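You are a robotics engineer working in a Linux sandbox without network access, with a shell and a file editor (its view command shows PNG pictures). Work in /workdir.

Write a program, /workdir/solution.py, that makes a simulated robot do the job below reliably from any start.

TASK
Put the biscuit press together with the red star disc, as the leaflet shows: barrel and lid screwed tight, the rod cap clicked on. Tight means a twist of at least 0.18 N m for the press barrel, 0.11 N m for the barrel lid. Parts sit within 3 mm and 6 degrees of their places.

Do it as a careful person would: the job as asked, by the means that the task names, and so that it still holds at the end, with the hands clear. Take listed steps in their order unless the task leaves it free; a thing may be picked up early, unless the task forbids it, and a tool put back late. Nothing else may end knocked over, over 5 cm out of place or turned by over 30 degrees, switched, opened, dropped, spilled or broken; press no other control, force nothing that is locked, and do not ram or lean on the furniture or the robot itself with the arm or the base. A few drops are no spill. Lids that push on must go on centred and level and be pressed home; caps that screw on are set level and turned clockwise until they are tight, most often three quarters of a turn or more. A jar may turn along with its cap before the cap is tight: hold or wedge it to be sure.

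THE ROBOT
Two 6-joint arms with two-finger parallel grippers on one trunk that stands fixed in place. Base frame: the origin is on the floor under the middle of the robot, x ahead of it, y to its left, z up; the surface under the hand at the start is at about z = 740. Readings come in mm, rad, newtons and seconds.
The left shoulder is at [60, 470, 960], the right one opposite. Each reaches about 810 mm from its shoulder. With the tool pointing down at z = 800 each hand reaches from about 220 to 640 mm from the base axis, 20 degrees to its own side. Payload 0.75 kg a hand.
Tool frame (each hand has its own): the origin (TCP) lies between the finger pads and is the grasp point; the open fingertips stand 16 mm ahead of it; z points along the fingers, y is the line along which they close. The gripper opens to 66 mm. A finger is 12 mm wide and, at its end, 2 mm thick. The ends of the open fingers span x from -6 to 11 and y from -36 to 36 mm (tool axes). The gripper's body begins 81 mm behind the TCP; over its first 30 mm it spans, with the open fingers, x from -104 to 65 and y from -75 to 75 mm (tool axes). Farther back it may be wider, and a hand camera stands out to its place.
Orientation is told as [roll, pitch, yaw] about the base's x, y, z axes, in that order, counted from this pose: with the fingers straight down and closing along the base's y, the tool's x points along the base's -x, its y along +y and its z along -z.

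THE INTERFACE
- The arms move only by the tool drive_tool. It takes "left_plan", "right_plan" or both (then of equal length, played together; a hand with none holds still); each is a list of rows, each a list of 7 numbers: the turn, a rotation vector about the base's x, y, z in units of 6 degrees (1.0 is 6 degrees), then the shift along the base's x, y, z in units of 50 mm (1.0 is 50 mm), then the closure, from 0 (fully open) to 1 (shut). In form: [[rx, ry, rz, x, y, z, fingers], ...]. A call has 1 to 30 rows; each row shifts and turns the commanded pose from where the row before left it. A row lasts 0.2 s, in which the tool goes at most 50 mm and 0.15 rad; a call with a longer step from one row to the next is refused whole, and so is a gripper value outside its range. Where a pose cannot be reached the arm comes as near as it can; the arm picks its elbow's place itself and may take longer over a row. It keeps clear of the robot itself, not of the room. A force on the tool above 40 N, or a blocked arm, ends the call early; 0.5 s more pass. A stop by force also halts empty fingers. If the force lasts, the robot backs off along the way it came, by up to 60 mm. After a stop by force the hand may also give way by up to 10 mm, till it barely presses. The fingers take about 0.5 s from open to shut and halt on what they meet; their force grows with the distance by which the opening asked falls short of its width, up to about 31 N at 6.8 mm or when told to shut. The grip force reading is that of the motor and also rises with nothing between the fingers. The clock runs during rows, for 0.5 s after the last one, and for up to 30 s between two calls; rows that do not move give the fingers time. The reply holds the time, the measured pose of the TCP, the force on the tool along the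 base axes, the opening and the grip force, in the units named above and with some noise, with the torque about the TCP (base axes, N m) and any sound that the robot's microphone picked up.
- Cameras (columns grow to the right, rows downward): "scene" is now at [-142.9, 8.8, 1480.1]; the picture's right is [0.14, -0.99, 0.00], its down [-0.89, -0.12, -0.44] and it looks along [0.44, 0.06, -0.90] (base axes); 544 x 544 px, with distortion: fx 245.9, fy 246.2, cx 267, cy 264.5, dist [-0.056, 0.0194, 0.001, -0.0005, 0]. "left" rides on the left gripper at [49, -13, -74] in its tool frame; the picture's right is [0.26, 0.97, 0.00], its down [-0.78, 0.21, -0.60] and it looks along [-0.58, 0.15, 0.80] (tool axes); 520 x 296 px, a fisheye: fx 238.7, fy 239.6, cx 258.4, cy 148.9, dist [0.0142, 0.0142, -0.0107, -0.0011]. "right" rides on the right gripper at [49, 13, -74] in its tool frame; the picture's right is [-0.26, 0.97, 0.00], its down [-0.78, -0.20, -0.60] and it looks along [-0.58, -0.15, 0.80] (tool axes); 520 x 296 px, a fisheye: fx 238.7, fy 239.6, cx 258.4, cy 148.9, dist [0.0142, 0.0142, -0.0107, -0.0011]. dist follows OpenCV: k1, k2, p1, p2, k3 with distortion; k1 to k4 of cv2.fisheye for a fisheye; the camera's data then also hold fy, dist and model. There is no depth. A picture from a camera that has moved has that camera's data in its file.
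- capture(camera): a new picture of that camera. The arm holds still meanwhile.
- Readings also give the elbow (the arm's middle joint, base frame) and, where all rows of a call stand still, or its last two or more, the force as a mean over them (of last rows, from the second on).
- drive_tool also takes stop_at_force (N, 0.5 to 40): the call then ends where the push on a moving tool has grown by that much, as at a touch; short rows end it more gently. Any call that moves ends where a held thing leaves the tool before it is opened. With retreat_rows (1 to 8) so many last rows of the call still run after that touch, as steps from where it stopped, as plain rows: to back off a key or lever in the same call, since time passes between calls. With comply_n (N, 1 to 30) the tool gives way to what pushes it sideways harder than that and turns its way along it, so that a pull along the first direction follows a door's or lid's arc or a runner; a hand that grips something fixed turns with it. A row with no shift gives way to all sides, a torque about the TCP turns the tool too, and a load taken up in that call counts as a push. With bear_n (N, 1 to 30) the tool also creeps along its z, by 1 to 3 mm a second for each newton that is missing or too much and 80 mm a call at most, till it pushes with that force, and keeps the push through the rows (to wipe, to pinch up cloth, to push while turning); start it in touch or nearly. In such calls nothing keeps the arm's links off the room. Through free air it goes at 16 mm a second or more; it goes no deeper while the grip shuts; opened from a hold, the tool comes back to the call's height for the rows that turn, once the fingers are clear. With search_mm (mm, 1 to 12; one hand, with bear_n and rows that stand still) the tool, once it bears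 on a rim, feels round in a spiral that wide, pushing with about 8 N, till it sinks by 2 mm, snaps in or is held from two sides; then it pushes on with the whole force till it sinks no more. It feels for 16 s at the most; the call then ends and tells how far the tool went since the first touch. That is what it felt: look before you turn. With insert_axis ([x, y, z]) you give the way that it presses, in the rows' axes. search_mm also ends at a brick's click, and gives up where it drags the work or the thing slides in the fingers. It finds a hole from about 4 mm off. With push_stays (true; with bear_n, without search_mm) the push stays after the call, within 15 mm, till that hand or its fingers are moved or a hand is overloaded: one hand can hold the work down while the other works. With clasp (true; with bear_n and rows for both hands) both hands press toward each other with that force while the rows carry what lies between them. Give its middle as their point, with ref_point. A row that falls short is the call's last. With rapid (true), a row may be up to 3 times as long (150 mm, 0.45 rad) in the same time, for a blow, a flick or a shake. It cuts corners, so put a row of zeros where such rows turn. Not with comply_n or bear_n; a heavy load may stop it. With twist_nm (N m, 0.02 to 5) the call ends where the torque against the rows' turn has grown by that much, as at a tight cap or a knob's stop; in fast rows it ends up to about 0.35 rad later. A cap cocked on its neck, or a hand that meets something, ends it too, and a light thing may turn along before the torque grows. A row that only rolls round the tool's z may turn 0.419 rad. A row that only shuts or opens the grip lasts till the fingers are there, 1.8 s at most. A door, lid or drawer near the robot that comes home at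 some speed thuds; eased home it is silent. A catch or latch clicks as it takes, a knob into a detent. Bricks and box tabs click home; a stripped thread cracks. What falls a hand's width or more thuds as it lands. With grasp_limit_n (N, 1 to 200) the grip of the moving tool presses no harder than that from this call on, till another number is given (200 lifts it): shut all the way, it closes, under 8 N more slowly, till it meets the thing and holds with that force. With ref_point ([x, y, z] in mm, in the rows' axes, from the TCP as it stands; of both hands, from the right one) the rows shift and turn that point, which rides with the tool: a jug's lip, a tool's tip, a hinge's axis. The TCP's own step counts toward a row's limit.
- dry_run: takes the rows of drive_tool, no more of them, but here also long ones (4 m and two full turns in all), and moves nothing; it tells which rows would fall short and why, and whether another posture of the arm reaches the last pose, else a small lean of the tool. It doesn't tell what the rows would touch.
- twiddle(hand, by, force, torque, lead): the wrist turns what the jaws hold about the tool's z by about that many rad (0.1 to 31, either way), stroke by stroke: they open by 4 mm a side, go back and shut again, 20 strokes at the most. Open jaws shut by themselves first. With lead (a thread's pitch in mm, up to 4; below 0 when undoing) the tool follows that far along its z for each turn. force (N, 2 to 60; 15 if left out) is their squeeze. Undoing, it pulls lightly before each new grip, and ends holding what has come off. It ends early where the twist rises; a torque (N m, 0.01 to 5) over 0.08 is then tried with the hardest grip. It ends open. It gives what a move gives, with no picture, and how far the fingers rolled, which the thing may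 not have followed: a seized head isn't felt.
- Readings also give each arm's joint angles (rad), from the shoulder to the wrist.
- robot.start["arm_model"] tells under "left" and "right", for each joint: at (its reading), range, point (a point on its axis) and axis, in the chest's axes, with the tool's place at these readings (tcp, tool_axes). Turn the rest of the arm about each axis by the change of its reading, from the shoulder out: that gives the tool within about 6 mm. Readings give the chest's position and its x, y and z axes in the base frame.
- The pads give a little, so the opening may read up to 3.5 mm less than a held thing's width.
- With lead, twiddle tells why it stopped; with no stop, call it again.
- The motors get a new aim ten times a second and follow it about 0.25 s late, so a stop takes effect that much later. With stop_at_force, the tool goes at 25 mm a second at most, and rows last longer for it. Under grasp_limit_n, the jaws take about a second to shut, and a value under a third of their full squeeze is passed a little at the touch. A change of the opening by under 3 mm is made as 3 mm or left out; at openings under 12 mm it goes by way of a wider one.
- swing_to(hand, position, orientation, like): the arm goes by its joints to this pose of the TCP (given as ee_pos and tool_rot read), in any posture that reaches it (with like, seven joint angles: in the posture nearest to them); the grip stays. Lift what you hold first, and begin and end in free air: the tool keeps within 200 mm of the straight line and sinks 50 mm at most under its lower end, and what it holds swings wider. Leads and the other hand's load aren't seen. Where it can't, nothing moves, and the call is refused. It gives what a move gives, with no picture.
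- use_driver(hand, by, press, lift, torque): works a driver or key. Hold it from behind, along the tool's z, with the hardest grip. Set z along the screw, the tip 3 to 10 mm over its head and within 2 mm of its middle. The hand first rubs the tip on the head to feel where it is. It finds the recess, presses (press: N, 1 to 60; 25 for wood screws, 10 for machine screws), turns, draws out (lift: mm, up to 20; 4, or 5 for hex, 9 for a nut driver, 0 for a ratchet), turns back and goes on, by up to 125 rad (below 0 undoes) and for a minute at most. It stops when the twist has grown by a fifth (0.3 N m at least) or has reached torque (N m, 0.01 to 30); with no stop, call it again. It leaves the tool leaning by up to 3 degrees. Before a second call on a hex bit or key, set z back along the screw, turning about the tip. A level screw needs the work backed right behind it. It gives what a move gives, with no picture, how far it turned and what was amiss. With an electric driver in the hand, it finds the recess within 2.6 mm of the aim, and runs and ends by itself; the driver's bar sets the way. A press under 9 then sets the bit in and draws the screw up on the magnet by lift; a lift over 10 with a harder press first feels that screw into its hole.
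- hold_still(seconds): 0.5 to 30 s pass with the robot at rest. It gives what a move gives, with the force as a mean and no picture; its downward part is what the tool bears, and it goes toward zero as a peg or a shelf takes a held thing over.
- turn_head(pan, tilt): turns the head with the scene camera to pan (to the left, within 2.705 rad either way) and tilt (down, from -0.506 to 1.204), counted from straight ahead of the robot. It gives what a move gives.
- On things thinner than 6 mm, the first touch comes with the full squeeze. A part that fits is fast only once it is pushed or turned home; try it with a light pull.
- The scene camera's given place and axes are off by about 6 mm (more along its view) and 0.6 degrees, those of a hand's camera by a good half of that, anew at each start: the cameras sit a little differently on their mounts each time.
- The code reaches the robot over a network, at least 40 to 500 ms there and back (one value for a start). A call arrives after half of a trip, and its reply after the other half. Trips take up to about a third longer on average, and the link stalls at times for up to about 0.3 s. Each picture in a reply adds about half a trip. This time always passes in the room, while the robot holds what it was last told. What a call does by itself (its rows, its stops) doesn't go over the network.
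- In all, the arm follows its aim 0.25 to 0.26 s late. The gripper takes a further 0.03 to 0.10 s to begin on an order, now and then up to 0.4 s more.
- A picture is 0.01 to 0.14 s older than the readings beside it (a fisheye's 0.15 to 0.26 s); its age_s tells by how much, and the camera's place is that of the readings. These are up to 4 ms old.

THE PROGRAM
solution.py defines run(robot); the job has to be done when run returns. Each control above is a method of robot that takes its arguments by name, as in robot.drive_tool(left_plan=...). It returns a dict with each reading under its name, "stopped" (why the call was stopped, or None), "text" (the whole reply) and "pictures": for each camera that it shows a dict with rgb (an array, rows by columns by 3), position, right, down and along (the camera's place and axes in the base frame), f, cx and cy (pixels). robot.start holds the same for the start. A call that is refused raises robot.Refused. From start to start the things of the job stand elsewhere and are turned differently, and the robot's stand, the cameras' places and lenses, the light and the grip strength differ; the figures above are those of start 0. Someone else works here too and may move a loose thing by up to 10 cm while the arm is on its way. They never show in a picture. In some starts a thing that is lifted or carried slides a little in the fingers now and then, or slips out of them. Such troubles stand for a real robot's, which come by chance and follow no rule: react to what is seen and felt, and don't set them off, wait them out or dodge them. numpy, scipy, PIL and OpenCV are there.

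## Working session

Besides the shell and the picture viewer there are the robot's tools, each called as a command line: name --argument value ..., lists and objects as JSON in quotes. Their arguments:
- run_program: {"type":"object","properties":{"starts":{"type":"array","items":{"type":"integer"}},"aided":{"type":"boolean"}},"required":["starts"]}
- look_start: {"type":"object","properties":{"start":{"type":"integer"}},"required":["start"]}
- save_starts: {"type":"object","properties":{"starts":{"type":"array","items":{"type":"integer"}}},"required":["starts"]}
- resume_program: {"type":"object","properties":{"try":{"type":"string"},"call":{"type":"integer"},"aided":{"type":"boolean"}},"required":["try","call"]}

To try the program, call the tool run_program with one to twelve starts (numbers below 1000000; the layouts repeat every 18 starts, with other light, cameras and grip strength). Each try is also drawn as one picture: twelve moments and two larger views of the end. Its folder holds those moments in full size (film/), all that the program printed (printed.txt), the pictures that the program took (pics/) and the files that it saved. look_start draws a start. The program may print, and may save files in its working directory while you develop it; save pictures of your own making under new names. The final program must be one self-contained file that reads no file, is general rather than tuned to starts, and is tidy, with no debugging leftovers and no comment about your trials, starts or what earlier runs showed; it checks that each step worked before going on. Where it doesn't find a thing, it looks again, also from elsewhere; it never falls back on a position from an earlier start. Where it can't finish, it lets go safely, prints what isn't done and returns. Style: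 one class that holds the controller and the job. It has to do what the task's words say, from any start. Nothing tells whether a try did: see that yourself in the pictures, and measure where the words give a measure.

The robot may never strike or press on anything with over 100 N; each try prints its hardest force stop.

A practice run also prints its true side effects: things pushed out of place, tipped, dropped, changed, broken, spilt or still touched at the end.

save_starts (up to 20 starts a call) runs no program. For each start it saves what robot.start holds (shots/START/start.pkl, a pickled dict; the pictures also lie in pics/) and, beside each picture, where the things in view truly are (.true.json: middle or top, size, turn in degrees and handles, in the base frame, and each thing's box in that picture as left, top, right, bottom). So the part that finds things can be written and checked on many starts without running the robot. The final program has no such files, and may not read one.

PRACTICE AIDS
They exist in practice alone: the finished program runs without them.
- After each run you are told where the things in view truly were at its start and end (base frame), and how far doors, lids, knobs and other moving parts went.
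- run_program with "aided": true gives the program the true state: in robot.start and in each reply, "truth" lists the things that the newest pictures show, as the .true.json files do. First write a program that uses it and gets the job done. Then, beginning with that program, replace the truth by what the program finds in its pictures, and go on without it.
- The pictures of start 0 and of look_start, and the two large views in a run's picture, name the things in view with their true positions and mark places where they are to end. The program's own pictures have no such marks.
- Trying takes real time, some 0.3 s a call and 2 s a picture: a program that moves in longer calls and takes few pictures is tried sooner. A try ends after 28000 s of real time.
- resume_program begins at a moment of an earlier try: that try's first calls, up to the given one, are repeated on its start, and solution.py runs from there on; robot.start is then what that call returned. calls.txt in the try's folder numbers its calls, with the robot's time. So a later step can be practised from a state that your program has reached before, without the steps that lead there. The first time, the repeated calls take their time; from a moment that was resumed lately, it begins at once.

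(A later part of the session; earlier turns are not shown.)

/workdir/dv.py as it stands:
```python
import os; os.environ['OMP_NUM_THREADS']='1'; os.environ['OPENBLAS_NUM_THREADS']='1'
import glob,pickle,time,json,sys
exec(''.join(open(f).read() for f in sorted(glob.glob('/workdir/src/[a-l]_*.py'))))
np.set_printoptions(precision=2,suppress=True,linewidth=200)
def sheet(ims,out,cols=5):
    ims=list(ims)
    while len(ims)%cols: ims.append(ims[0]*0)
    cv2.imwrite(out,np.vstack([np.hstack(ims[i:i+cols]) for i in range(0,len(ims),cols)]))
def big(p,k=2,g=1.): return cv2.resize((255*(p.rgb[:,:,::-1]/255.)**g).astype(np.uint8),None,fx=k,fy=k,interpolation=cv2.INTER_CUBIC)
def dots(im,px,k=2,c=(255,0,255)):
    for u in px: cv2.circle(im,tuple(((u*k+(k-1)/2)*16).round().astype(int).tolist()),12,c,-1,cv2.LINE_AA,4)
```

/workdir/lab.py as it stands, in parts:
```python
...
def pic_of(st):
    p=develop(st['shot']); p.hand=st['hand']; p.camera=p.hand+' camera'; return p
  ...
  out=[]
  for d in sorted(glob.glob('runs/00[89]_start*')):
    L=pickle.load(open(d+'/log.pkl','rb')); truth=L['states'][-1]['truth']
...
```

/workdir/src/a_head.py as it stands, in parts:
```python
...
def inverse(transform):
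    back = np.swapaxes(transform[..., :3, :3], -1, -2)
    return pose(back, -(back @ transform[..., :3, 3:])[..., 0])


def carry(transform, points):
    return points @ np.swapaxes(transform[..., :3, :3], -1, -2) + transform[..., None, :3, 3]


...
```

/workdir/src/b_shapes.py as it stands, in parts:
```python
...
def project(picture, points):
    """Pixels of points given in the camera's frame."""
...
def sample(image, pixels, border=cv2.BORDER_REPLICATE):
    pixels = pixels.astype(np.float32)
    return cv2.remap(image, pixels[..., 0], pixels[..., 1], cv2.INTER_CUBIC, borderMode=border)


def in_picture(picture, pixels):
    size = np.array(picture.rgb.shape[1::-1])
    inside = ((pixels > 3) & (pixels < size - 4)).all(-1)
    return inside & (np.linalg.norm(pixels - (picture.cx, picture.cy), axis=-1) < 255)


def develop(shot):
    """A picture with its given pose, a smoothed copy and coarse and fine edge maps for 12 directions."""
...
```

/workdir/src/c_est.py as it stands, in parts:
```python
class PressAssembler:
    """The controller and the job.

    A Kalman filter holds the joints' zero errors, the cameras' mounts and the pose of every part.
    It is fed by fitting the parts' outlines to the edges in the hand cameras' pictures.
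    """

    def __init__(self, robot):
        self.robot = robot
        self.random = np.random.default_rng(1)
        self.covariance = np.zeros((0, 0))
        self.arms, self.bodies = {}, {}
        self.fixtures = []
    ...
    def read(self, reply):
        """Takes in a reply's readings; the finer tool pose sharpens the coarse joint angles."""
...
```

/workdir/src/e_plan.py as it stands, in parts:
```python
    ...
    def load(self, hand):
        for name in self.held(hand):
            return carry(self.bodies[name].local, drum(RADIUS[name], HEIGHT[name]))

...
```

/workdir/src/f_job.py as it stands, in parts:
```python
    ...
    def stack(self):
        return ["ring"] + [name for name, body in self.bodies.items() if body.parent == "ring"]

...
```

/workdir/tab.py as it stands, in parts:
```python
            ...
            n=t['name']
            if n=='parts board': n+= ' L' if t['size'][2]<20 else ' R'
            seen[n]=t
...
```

View /workdir/v/m.png

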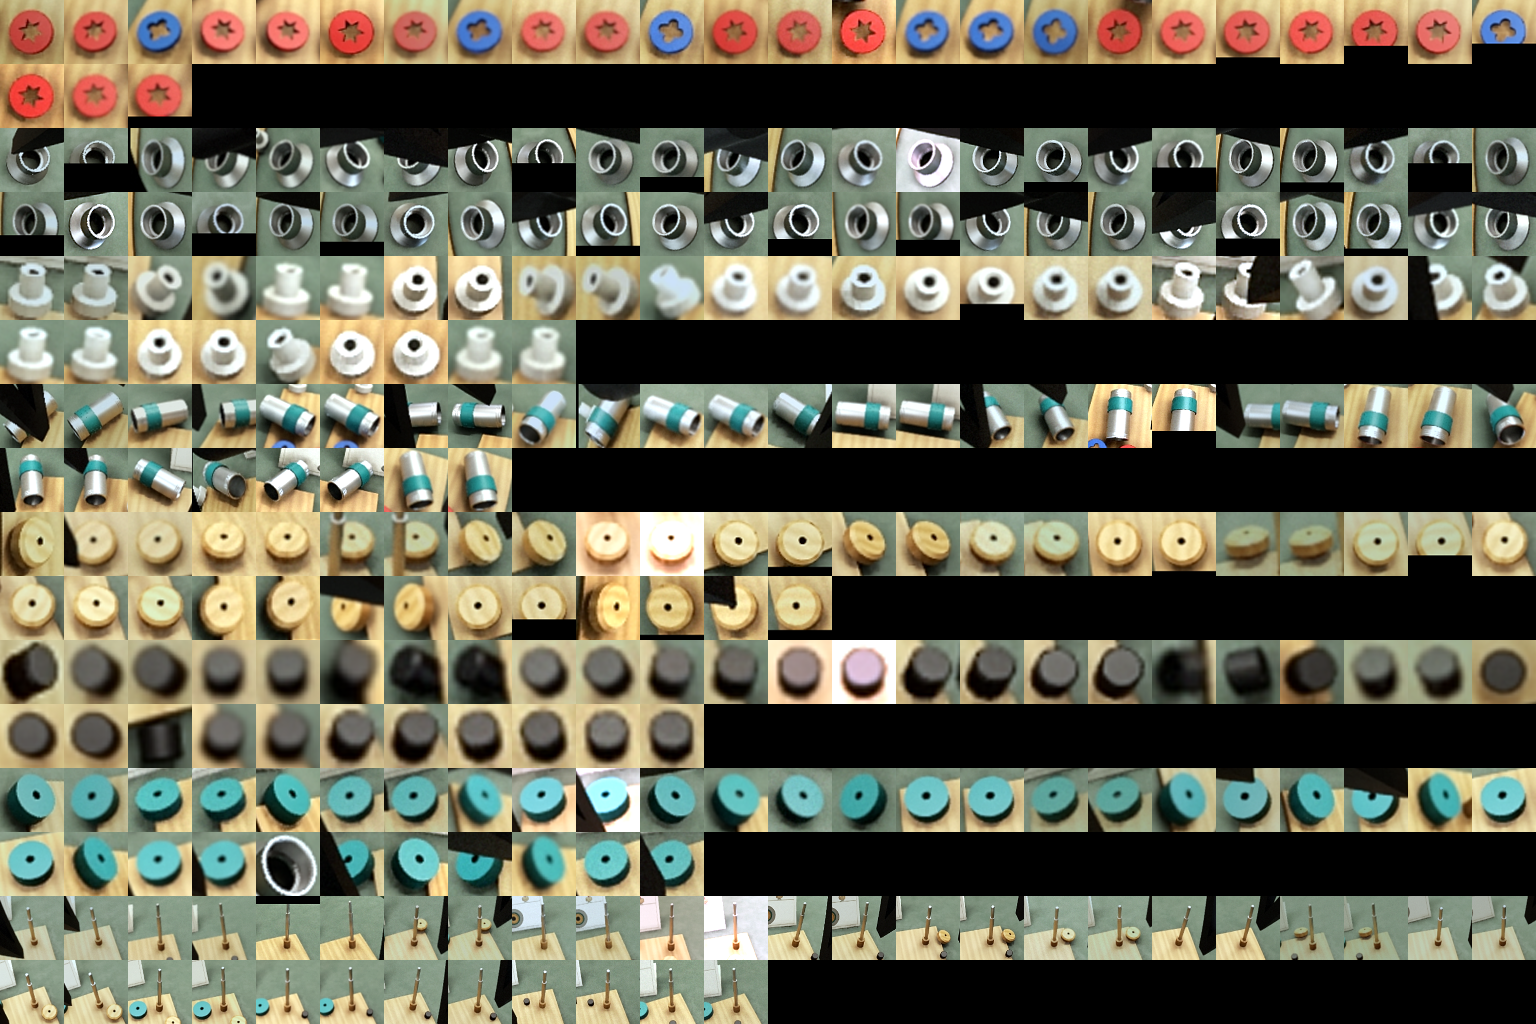

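```bash
cd /workdir; cat > sc.py <<'EOF'
exec(open('dv.py').read())
ims=[]
for d in sorted(glob.glob('runs/00[89]_start*')):
    S=pickle.load(open(d+'/scene.pkl','rb')); p=develop(S['pictures']['scene'])
    x,y=np.meshgrid(np.arange(1100,150,-4.),np.arange(520,-520,-4.),indexing='ij')
    px=project(p,carry(inverse(p.given),np.stack([x,y,0*x+740],-1).reshape(-1,3))).reshape(x.shape+(2,))
    im=sample(p.rgb,px)[:,:,::-1].copy()
    t=[t for t in S['truth'] if t['name']=='leaflet'][0]
    b=[(t['centre'][:2],t['yaw'],t['size'][:2]) for t in S['truth'] if t['name']=='parts board']
    print(d[-2:],t['centre'],t['yaw'],t['size'],b)
    cv2.putText(im,str(int(d[-2:])-18),(5,15),0,.5,(0,255,255),1)
    ims.append(im)
sheet(ims,'v/m.png',6)
EOF
python3 sc.py
```

```text
Traceback (most recent call last):
  File "/workdir/sc.py", line 8, in <module>
    t=[t for t in S['truth'] if t['name']=='leaflet'][0]
      ~~~~~~~~~~~~~~~~~~~~~~~~~~~~~~~~~~~~~~~~~~~~~~~^^^
IndexError: list index out of range
```

View /workdir/v/m.png

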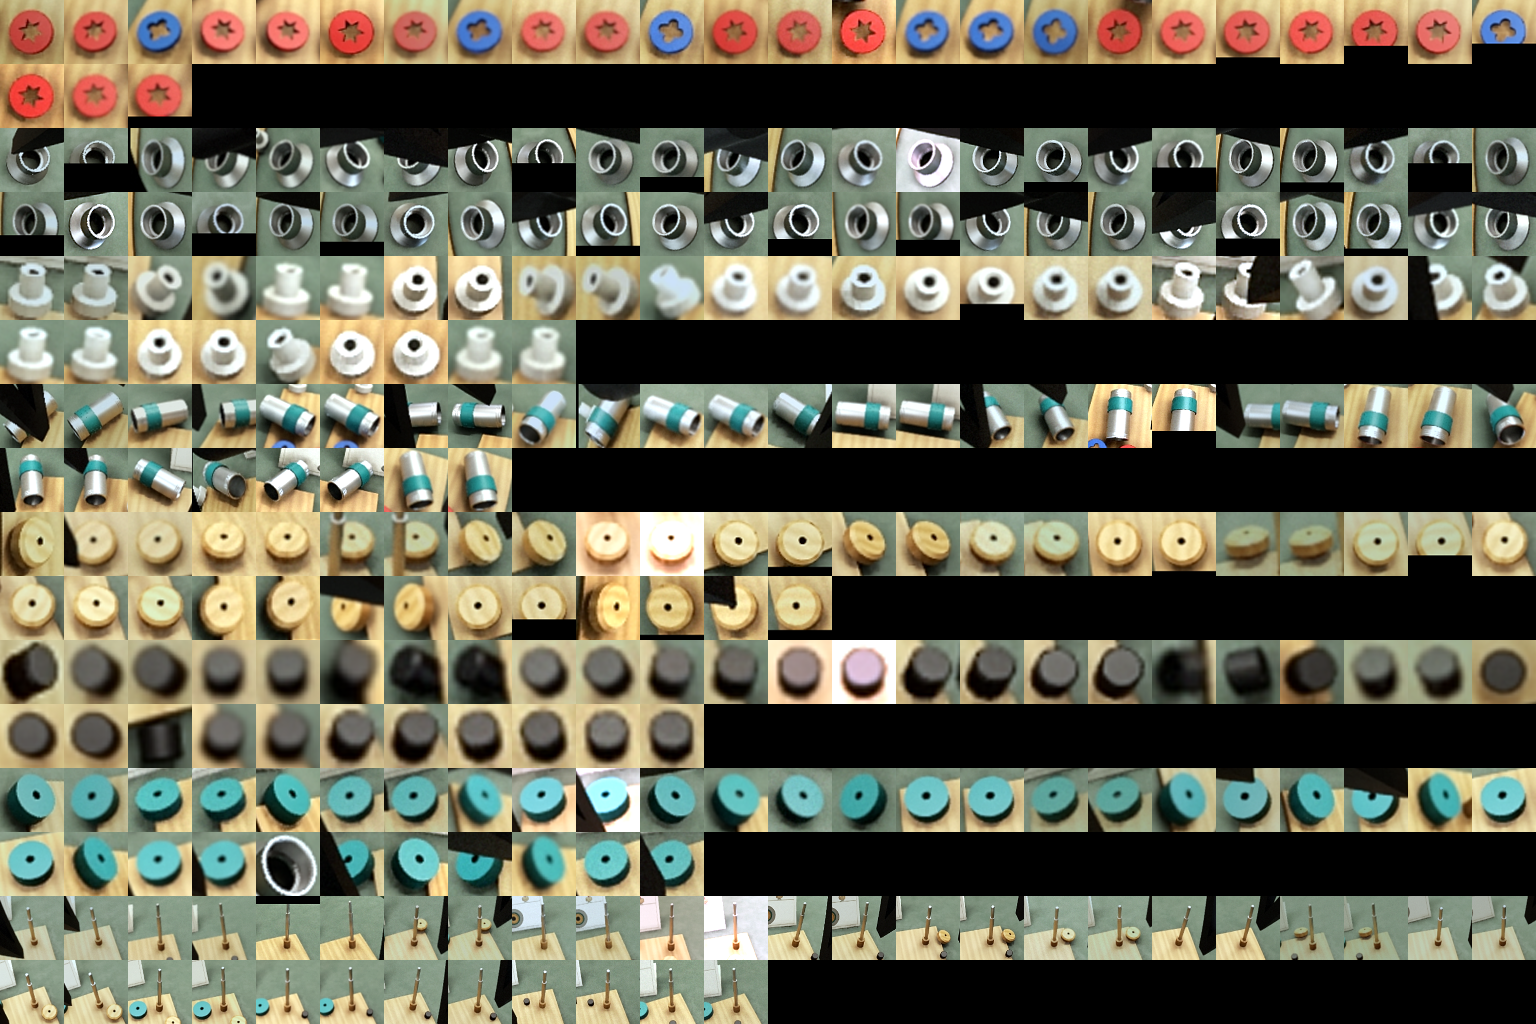

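```bash
cd /workdir; cat > sc.py <<'EOF'
exec(open('dv.py').read())
ims=[]
for d in sorted(glob.glob('runs/00[89]_start*')):
    S=pickle.load(open(d+'/scene.pkl','rb')); p=develop(S['pictures']['scene'])
    x,y=np.meshgrid(np.arange(1100,150,-4.),np.arange(520,-520,-4.),indexing='ij')
    px=project(p,carry(inverse(p.given),np.stack([x,y,0*x+740],-1).reshape(-1,3))).reshape(x.shape+(2,))
    im=sample(p.rgb,px)[:,:,::-1].copy()
    TT=json.load(open(f'shots/{int(d[-2:])-18}/pics/000_scene.true.json'))['things']
    t=[t for t in TT if t['name']=='leaflet'][0]
    b=[(t['centre'][:2],t['yaw']) for t in TT if t['name']=='parts board']
    print(d[-2:],t['centre'],t['yaw'],t['size'],b)
    cv2.putText(im,str(int(d[-2:])-18),(5,15),0,.5,(0,255,255),1)
    ims.append(im)
sheet(ims,'v/m.png',6)
EOF
python3 sc.py
```

```text
18 [610.0, 70.0, 873.0] -90.0 [420.0, 193.0, 265.0] [([350.0, 290.0], -90.0), ([350.0, -150.0], -90.0)]
19 [710.0, 70.0, 873.0] -90.0 [420.0, 193.0, 265.0] [([450.0, 290.0], -90.0), ([455.0, -172.0], -91.0)]Traceback (most recent call last):
  File "/workdir/sc.py", line 9, in <module>
    t=[t for t in TT if t['name']=='leaflet'][0]
      ~~~~~~~~~~~~~~~~~~~~~~~~~~~~~~~~~~~~~~~^^^
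IndexError: list index out of range
```

View /workdir/v/m.png

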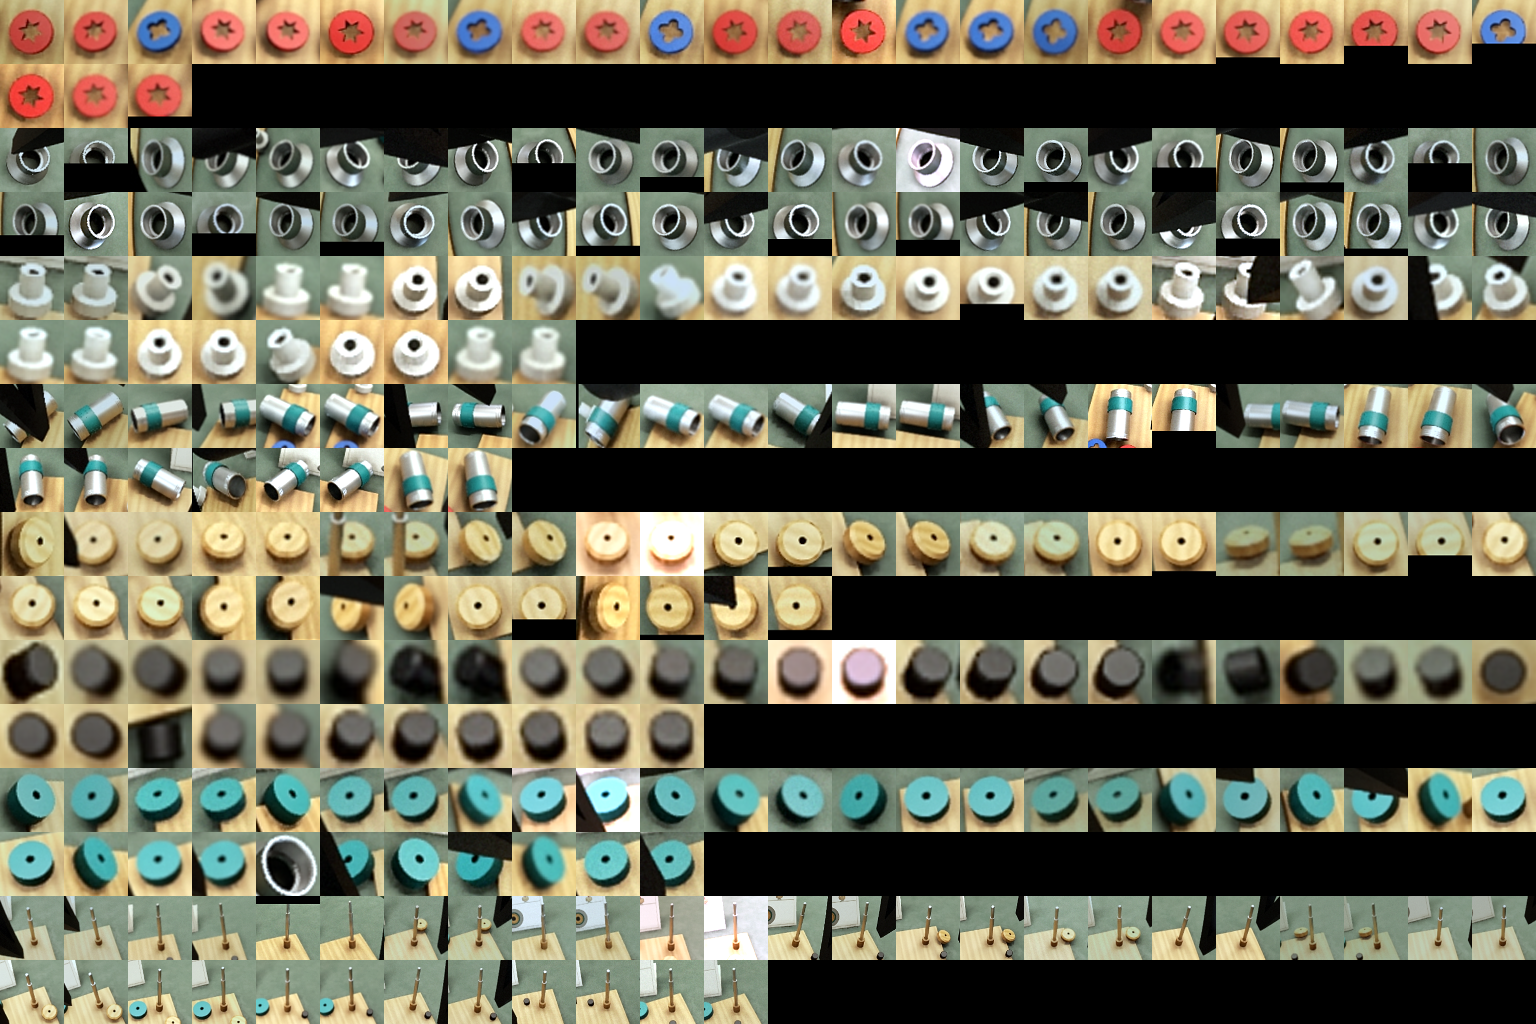

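```bash
cd /workdir; cat > sc.py <<'EOF'
exec(open('dv.py').read())
ims=[]
for d in sorted(glob.glob('runs/00[89]_start*')):
    S=pickle.load(open(d+'/scene.pkl','rb')); p=develop(S['pictures']['scene'])
    x,y=np.meshgrid(np.arange(1100,150,-4.),np.arange(520,-520,-4.),indexing='ij')
    px=project(p,carry(inverse(p.given),np.stack([x,y,0*x+740],-1).reshape(-1,3))).reshape(x.shape+(2,))
    im=sample(p.rgb,px)[:,:,::-1].copy()
    TT=sum([json.load(open(f))['things'] for f in glob.glob(f'shots/{int(d[-2:])-18}/pics/*.true.json')],[])
    t=[(t['centre'][:2],t['yaw']) for t in TT if t['name']=='leaflet'][:1]
    b={(*t['centre'][:2],t['yaw']) for t in TT if t['name']=='parts board'}
    print(int(d[-2:])-18,t,b)
    cv2.putText(im,str(int(d[-2:])-18),(5,15),0,.5,(0,255,255),1)
    ims.append(im)
sheet(ims,'v/m.png',6)
EOF
python3 sc.py
```

```text
0 [([610.0, 70.0], -90.0)] {(350.0, 290.0, -90.0), (350.0, -150.0, -90.0)}
1 [([710.0, 70.0], -90.0)] {(455.0, -172.0, -91.0), (450.0, 290.0, -90.0)}
2 [] {(509.0, -264.0, -92.0), (484.0, 194.0, -88.0)}
3 [([610.0, 20.0], -90.0)] {(355.0, -214.0, -87.0), (349.0, 253.0, -87.0)}
4 [([710.0, -78.0], -93.0)] {(450.0, -200.0, -90.0), (450.0, 240.0, -90.0)}
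5 [([699.0, -27.0], -90.0)] {(450.0, -200.0, -90.0), (450.0, 240.0, -90.0)}
6 [([654.0, -123.0], -90.0)] {(410.0, -255.0, -86.0), (400.0, 190.0, -90.0)}
7 [([610.0, 20.0], -90.0)] {(350.0, 240.0, -90.0), (350.0, -200.0, -90.0)}
8 [([611.0, 8.0], -91.0)] {(359.0, 248.0, -87.0), (363.0, -206.0, -91.0)}
9 [([602.0, 71.0], -90.0)] {(361.0, -250.0, -92.0), (350.0, 190.0, -90.0)}
10 [] {(450.0, -200.0, -90.0), (458.0, 256.0, -85.0)}
11 [([606.0, -51.0], -86.0)] {(350.0, 240.0, -90.0), (357.0, -200.0, -94.0)}
12 [([592.0, 44.0], -90.0)] {(359.0, 296.0, -87.0), (344.0, -156.0, -89.0)}
13 [([661.0, -11.0], -86.0)] {(400.0, 240.0, -90.0), (400.0, -200.0, -90.0)}
14 [([653.0, 51.0], -87.0)] {(390.0, 262.0, -83.0), (400.0, -200.0, -90.0)}
15 [([660.0, -30.0], -90.0)] {(403.0, 193.0, -91.0), (400.0, -250.0, -90.0)}
16 [([610.0, 20.0], -90.0)] {(350.0, 240.0, -90.0), (356.0, -196.0, -91.0)}
17 [([661.0, -14.0], -96.0)] {(400.0, 240.0, -90.0), (405.0, -200.0, -83.0)}
```

View /workdir/v/m.png

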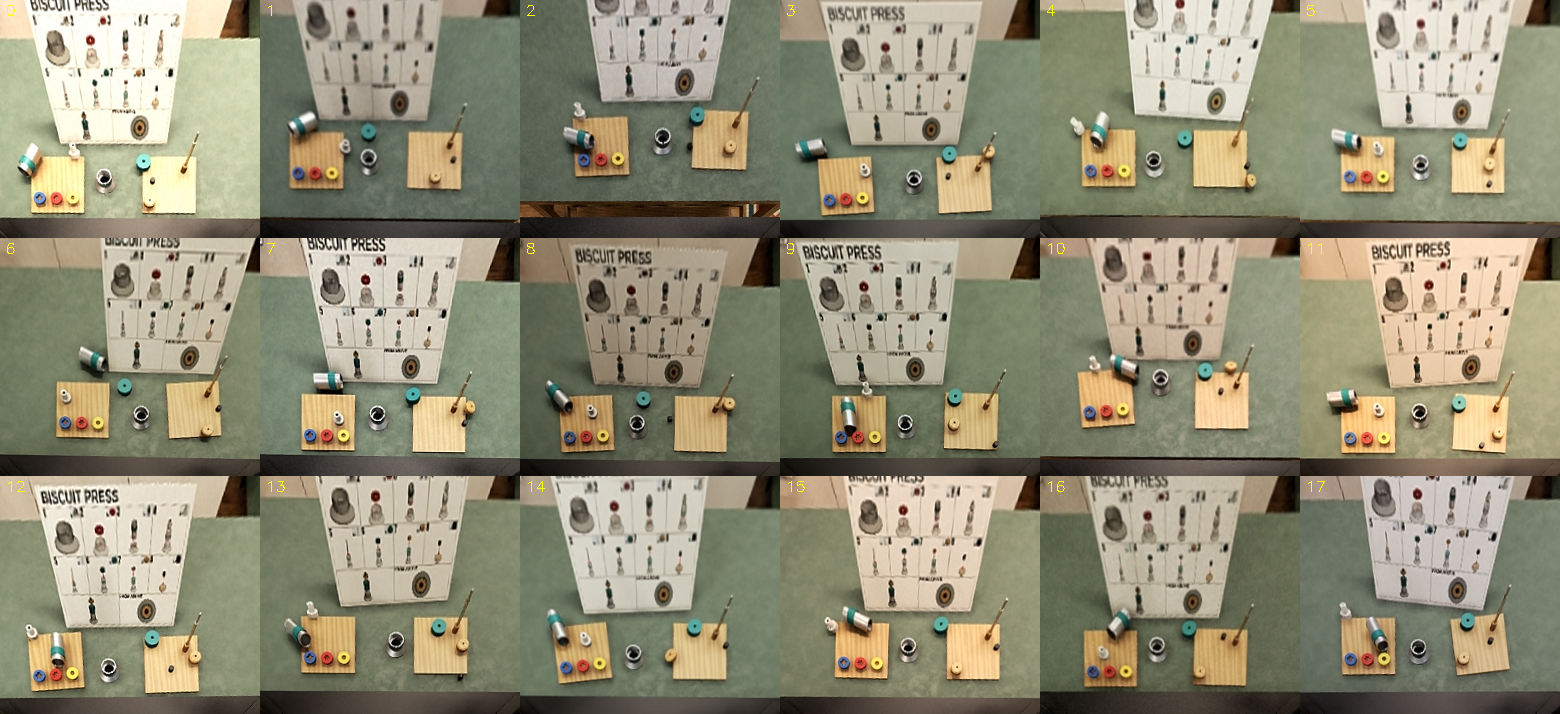

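```bash
cd /workdir; cat > lab2.py <<'EOF'
exec(open('lab.py').read().split("if __name__")[0])
o=pickle.load(open('lab.pkl','rb')); Ls={}
def norm(p):
    x,y=np.meshgrid(np.arange(260,700,6.),np.arange(-450,450,6.))
    px=project(p,carry(inverse(p.given),np.stack([x,y,0*x+740],-1).reshape(-1,3)))
    c=sample(p.smooth,px[in_picture(p,px)][None])[0]
    c=c[c[:,1]>.4*np.percentile(c[:,1],80)]
    k=np.argsort(c[:,1]/(c[:,0]+1))
    return np.median(c[k[int(.7*len(k)):int(.9*len(k))]],0)
res={};tabs={}
def disk(r0,r1,z): return np.array([(r*np.cos(a),r*np.sin(a),z) for r in np.linspace(r0,r1,3) for a in np.arange(12)*.52])
PT=dict(disc=disk(16,19,8),lid=disk(10,22,20),piston=np.vstack([disk(0,9,20),disk(10,15,8)]),cap=disk(0,6,8),grip=disk(8,16,24),barrel=disk(0,18,68),ring=disk(31,38,8),rod=disk(0,7,14))
for d,i,n,T,sc,cnt in o:
    if T is None: continue
    if d not in Ls: Ls[d]=pickle.load(open(d+'/log.pkl','rb'))
    st=Ls[d]['states'][i]; p=pic_of(st); tab=norm(p); tabs.setdefault((d,st['hand']),{})[i]=tab
    def stat(nm,pts):
        px=project(p,carry(T,pts))
        if not in_picture(p,px).all(): return
        c=np.log((sample(p.smooth,px[None])[0]+4)/(tab+4)); c=np.median(np.c_[c[:,0]-c[:,1],c[:,2]-c[:,1],c[:,1]],0)
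        if nm=='disc' and c[0]<0: nm='blue'
        res.setdefault(nm,[]).append(c)
    stat(n,PT[n])
    if n=='grip': stat('hole',disk(0,1,24))
    if n=='rod': stat('board',disk(25,35,0))
for n,c in res.items():
    print(n,len(c),*np.percentile(c,[0,10,50,90,100],axis=0).T)
for k,v in list(tabs.items())[:14]: print(k[0][-2:],k[1],*[x.round() for x in v.values()])
EOF
python3 lab2.py
```

```text
disc 18 [0.78 0.82 1.01 1.26 1.39] [0.03 0.04 0.06 0.07 0.09] [-0.74 -0.71 -0.39 -0.18 -0.12]
ring 32 [0.06 0.08 0.1  0.11 0.14] [0.04 0.07 0.12 0.14 0.17] [-1.2  -0.43 -0.25  0.13  0.22]
piston 32 [0.05 0.1  0.12 0.15 0.17] [0.03 0.06 0.1  0.13 0.17] [-0.13  0.13  0.34  0.44  0.49]
barrel 32 [-0.94 -0.84 -0.4   0.12  0.3 ] [-0.2   0.03  0.15  0.17  0.22] [-2.77 -0.25  0.05  0.44  0.65]
grip 35 [0.06 0.09 0.21 0.28 0.31] [-0.33 -0.32 -0.12 -0.08 -0.06] [0.21 0.28 0.38 0.46 0.5 ]
hole 37 [0.13 0.29 0.58 1.07 1.6 ] [-1.32 -0.95 -0.72 -0.21 -0.09] [-3.73 -3.03 -1.55 -0.52  0.02]
cap 35 [0.11 0.15 0.16 0.18 0.19] [0.06 0.08 0.1  0.12 0.2 ] [-1.68 -1.12 -0.3  -0.19 -0.17]
lid 34 [-0.83 -0.71 -0.48 -0.39  0.11] [0.09 0.13 0.15 0.16 0.16] [-0.72  0.16  0.25  0.31  0.38]
rod 36 [0.3  0.39 0.47 0.54 0.62] [-0.83 -0.58 -0.48 -0.34 -0.23] [-0.8  -0.65 -0.49 -0.22 -0.12]
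board 36 [0.12 0.16 0.22 0.24 0.28] [-0.23 -0.16 -0.14 -0.06 -0.04] [0.16 0.22 0.31 0.34 0.37]
blue 6 [-0.44 -0.42 -0.34 -0.29 -0.27] [0.6  0.61 0.62 0.64 0.64] [-0.31 -0.25 -0.14 -0.11 -0.1 ]
18 left [146. 156. 130.] [161. 171. 144.]
18 right [154. 158. 128.] [154. 159. 128.]
19 left [137. 153. 135.] [147. 163. 145.]
19 right [113. 126. 109.] [135. 149. 130.]
20 left [112. 119. 101.] [111. 118. 100.]
20 right [110. 119. 100.] [112. 122. 102.]
21 left [ 98. 108.  89.] [106. 117.  96.]
21 right [151. 169. 147.] [155. 174. 151.]
22 left [155. 164. 130.] [151. 159. 123.]
22 right [122. 132. 102.] [121. 130. 102.]
23 left [123. 125.  99.] [137. 139. 111.]
23 right [153. 154. 123.] [157. 157. 126.]
24 left [141. 153. 121.] [143. 155. 123.]
24 right [128. 136. 107.] [129. 138. 108.]
```

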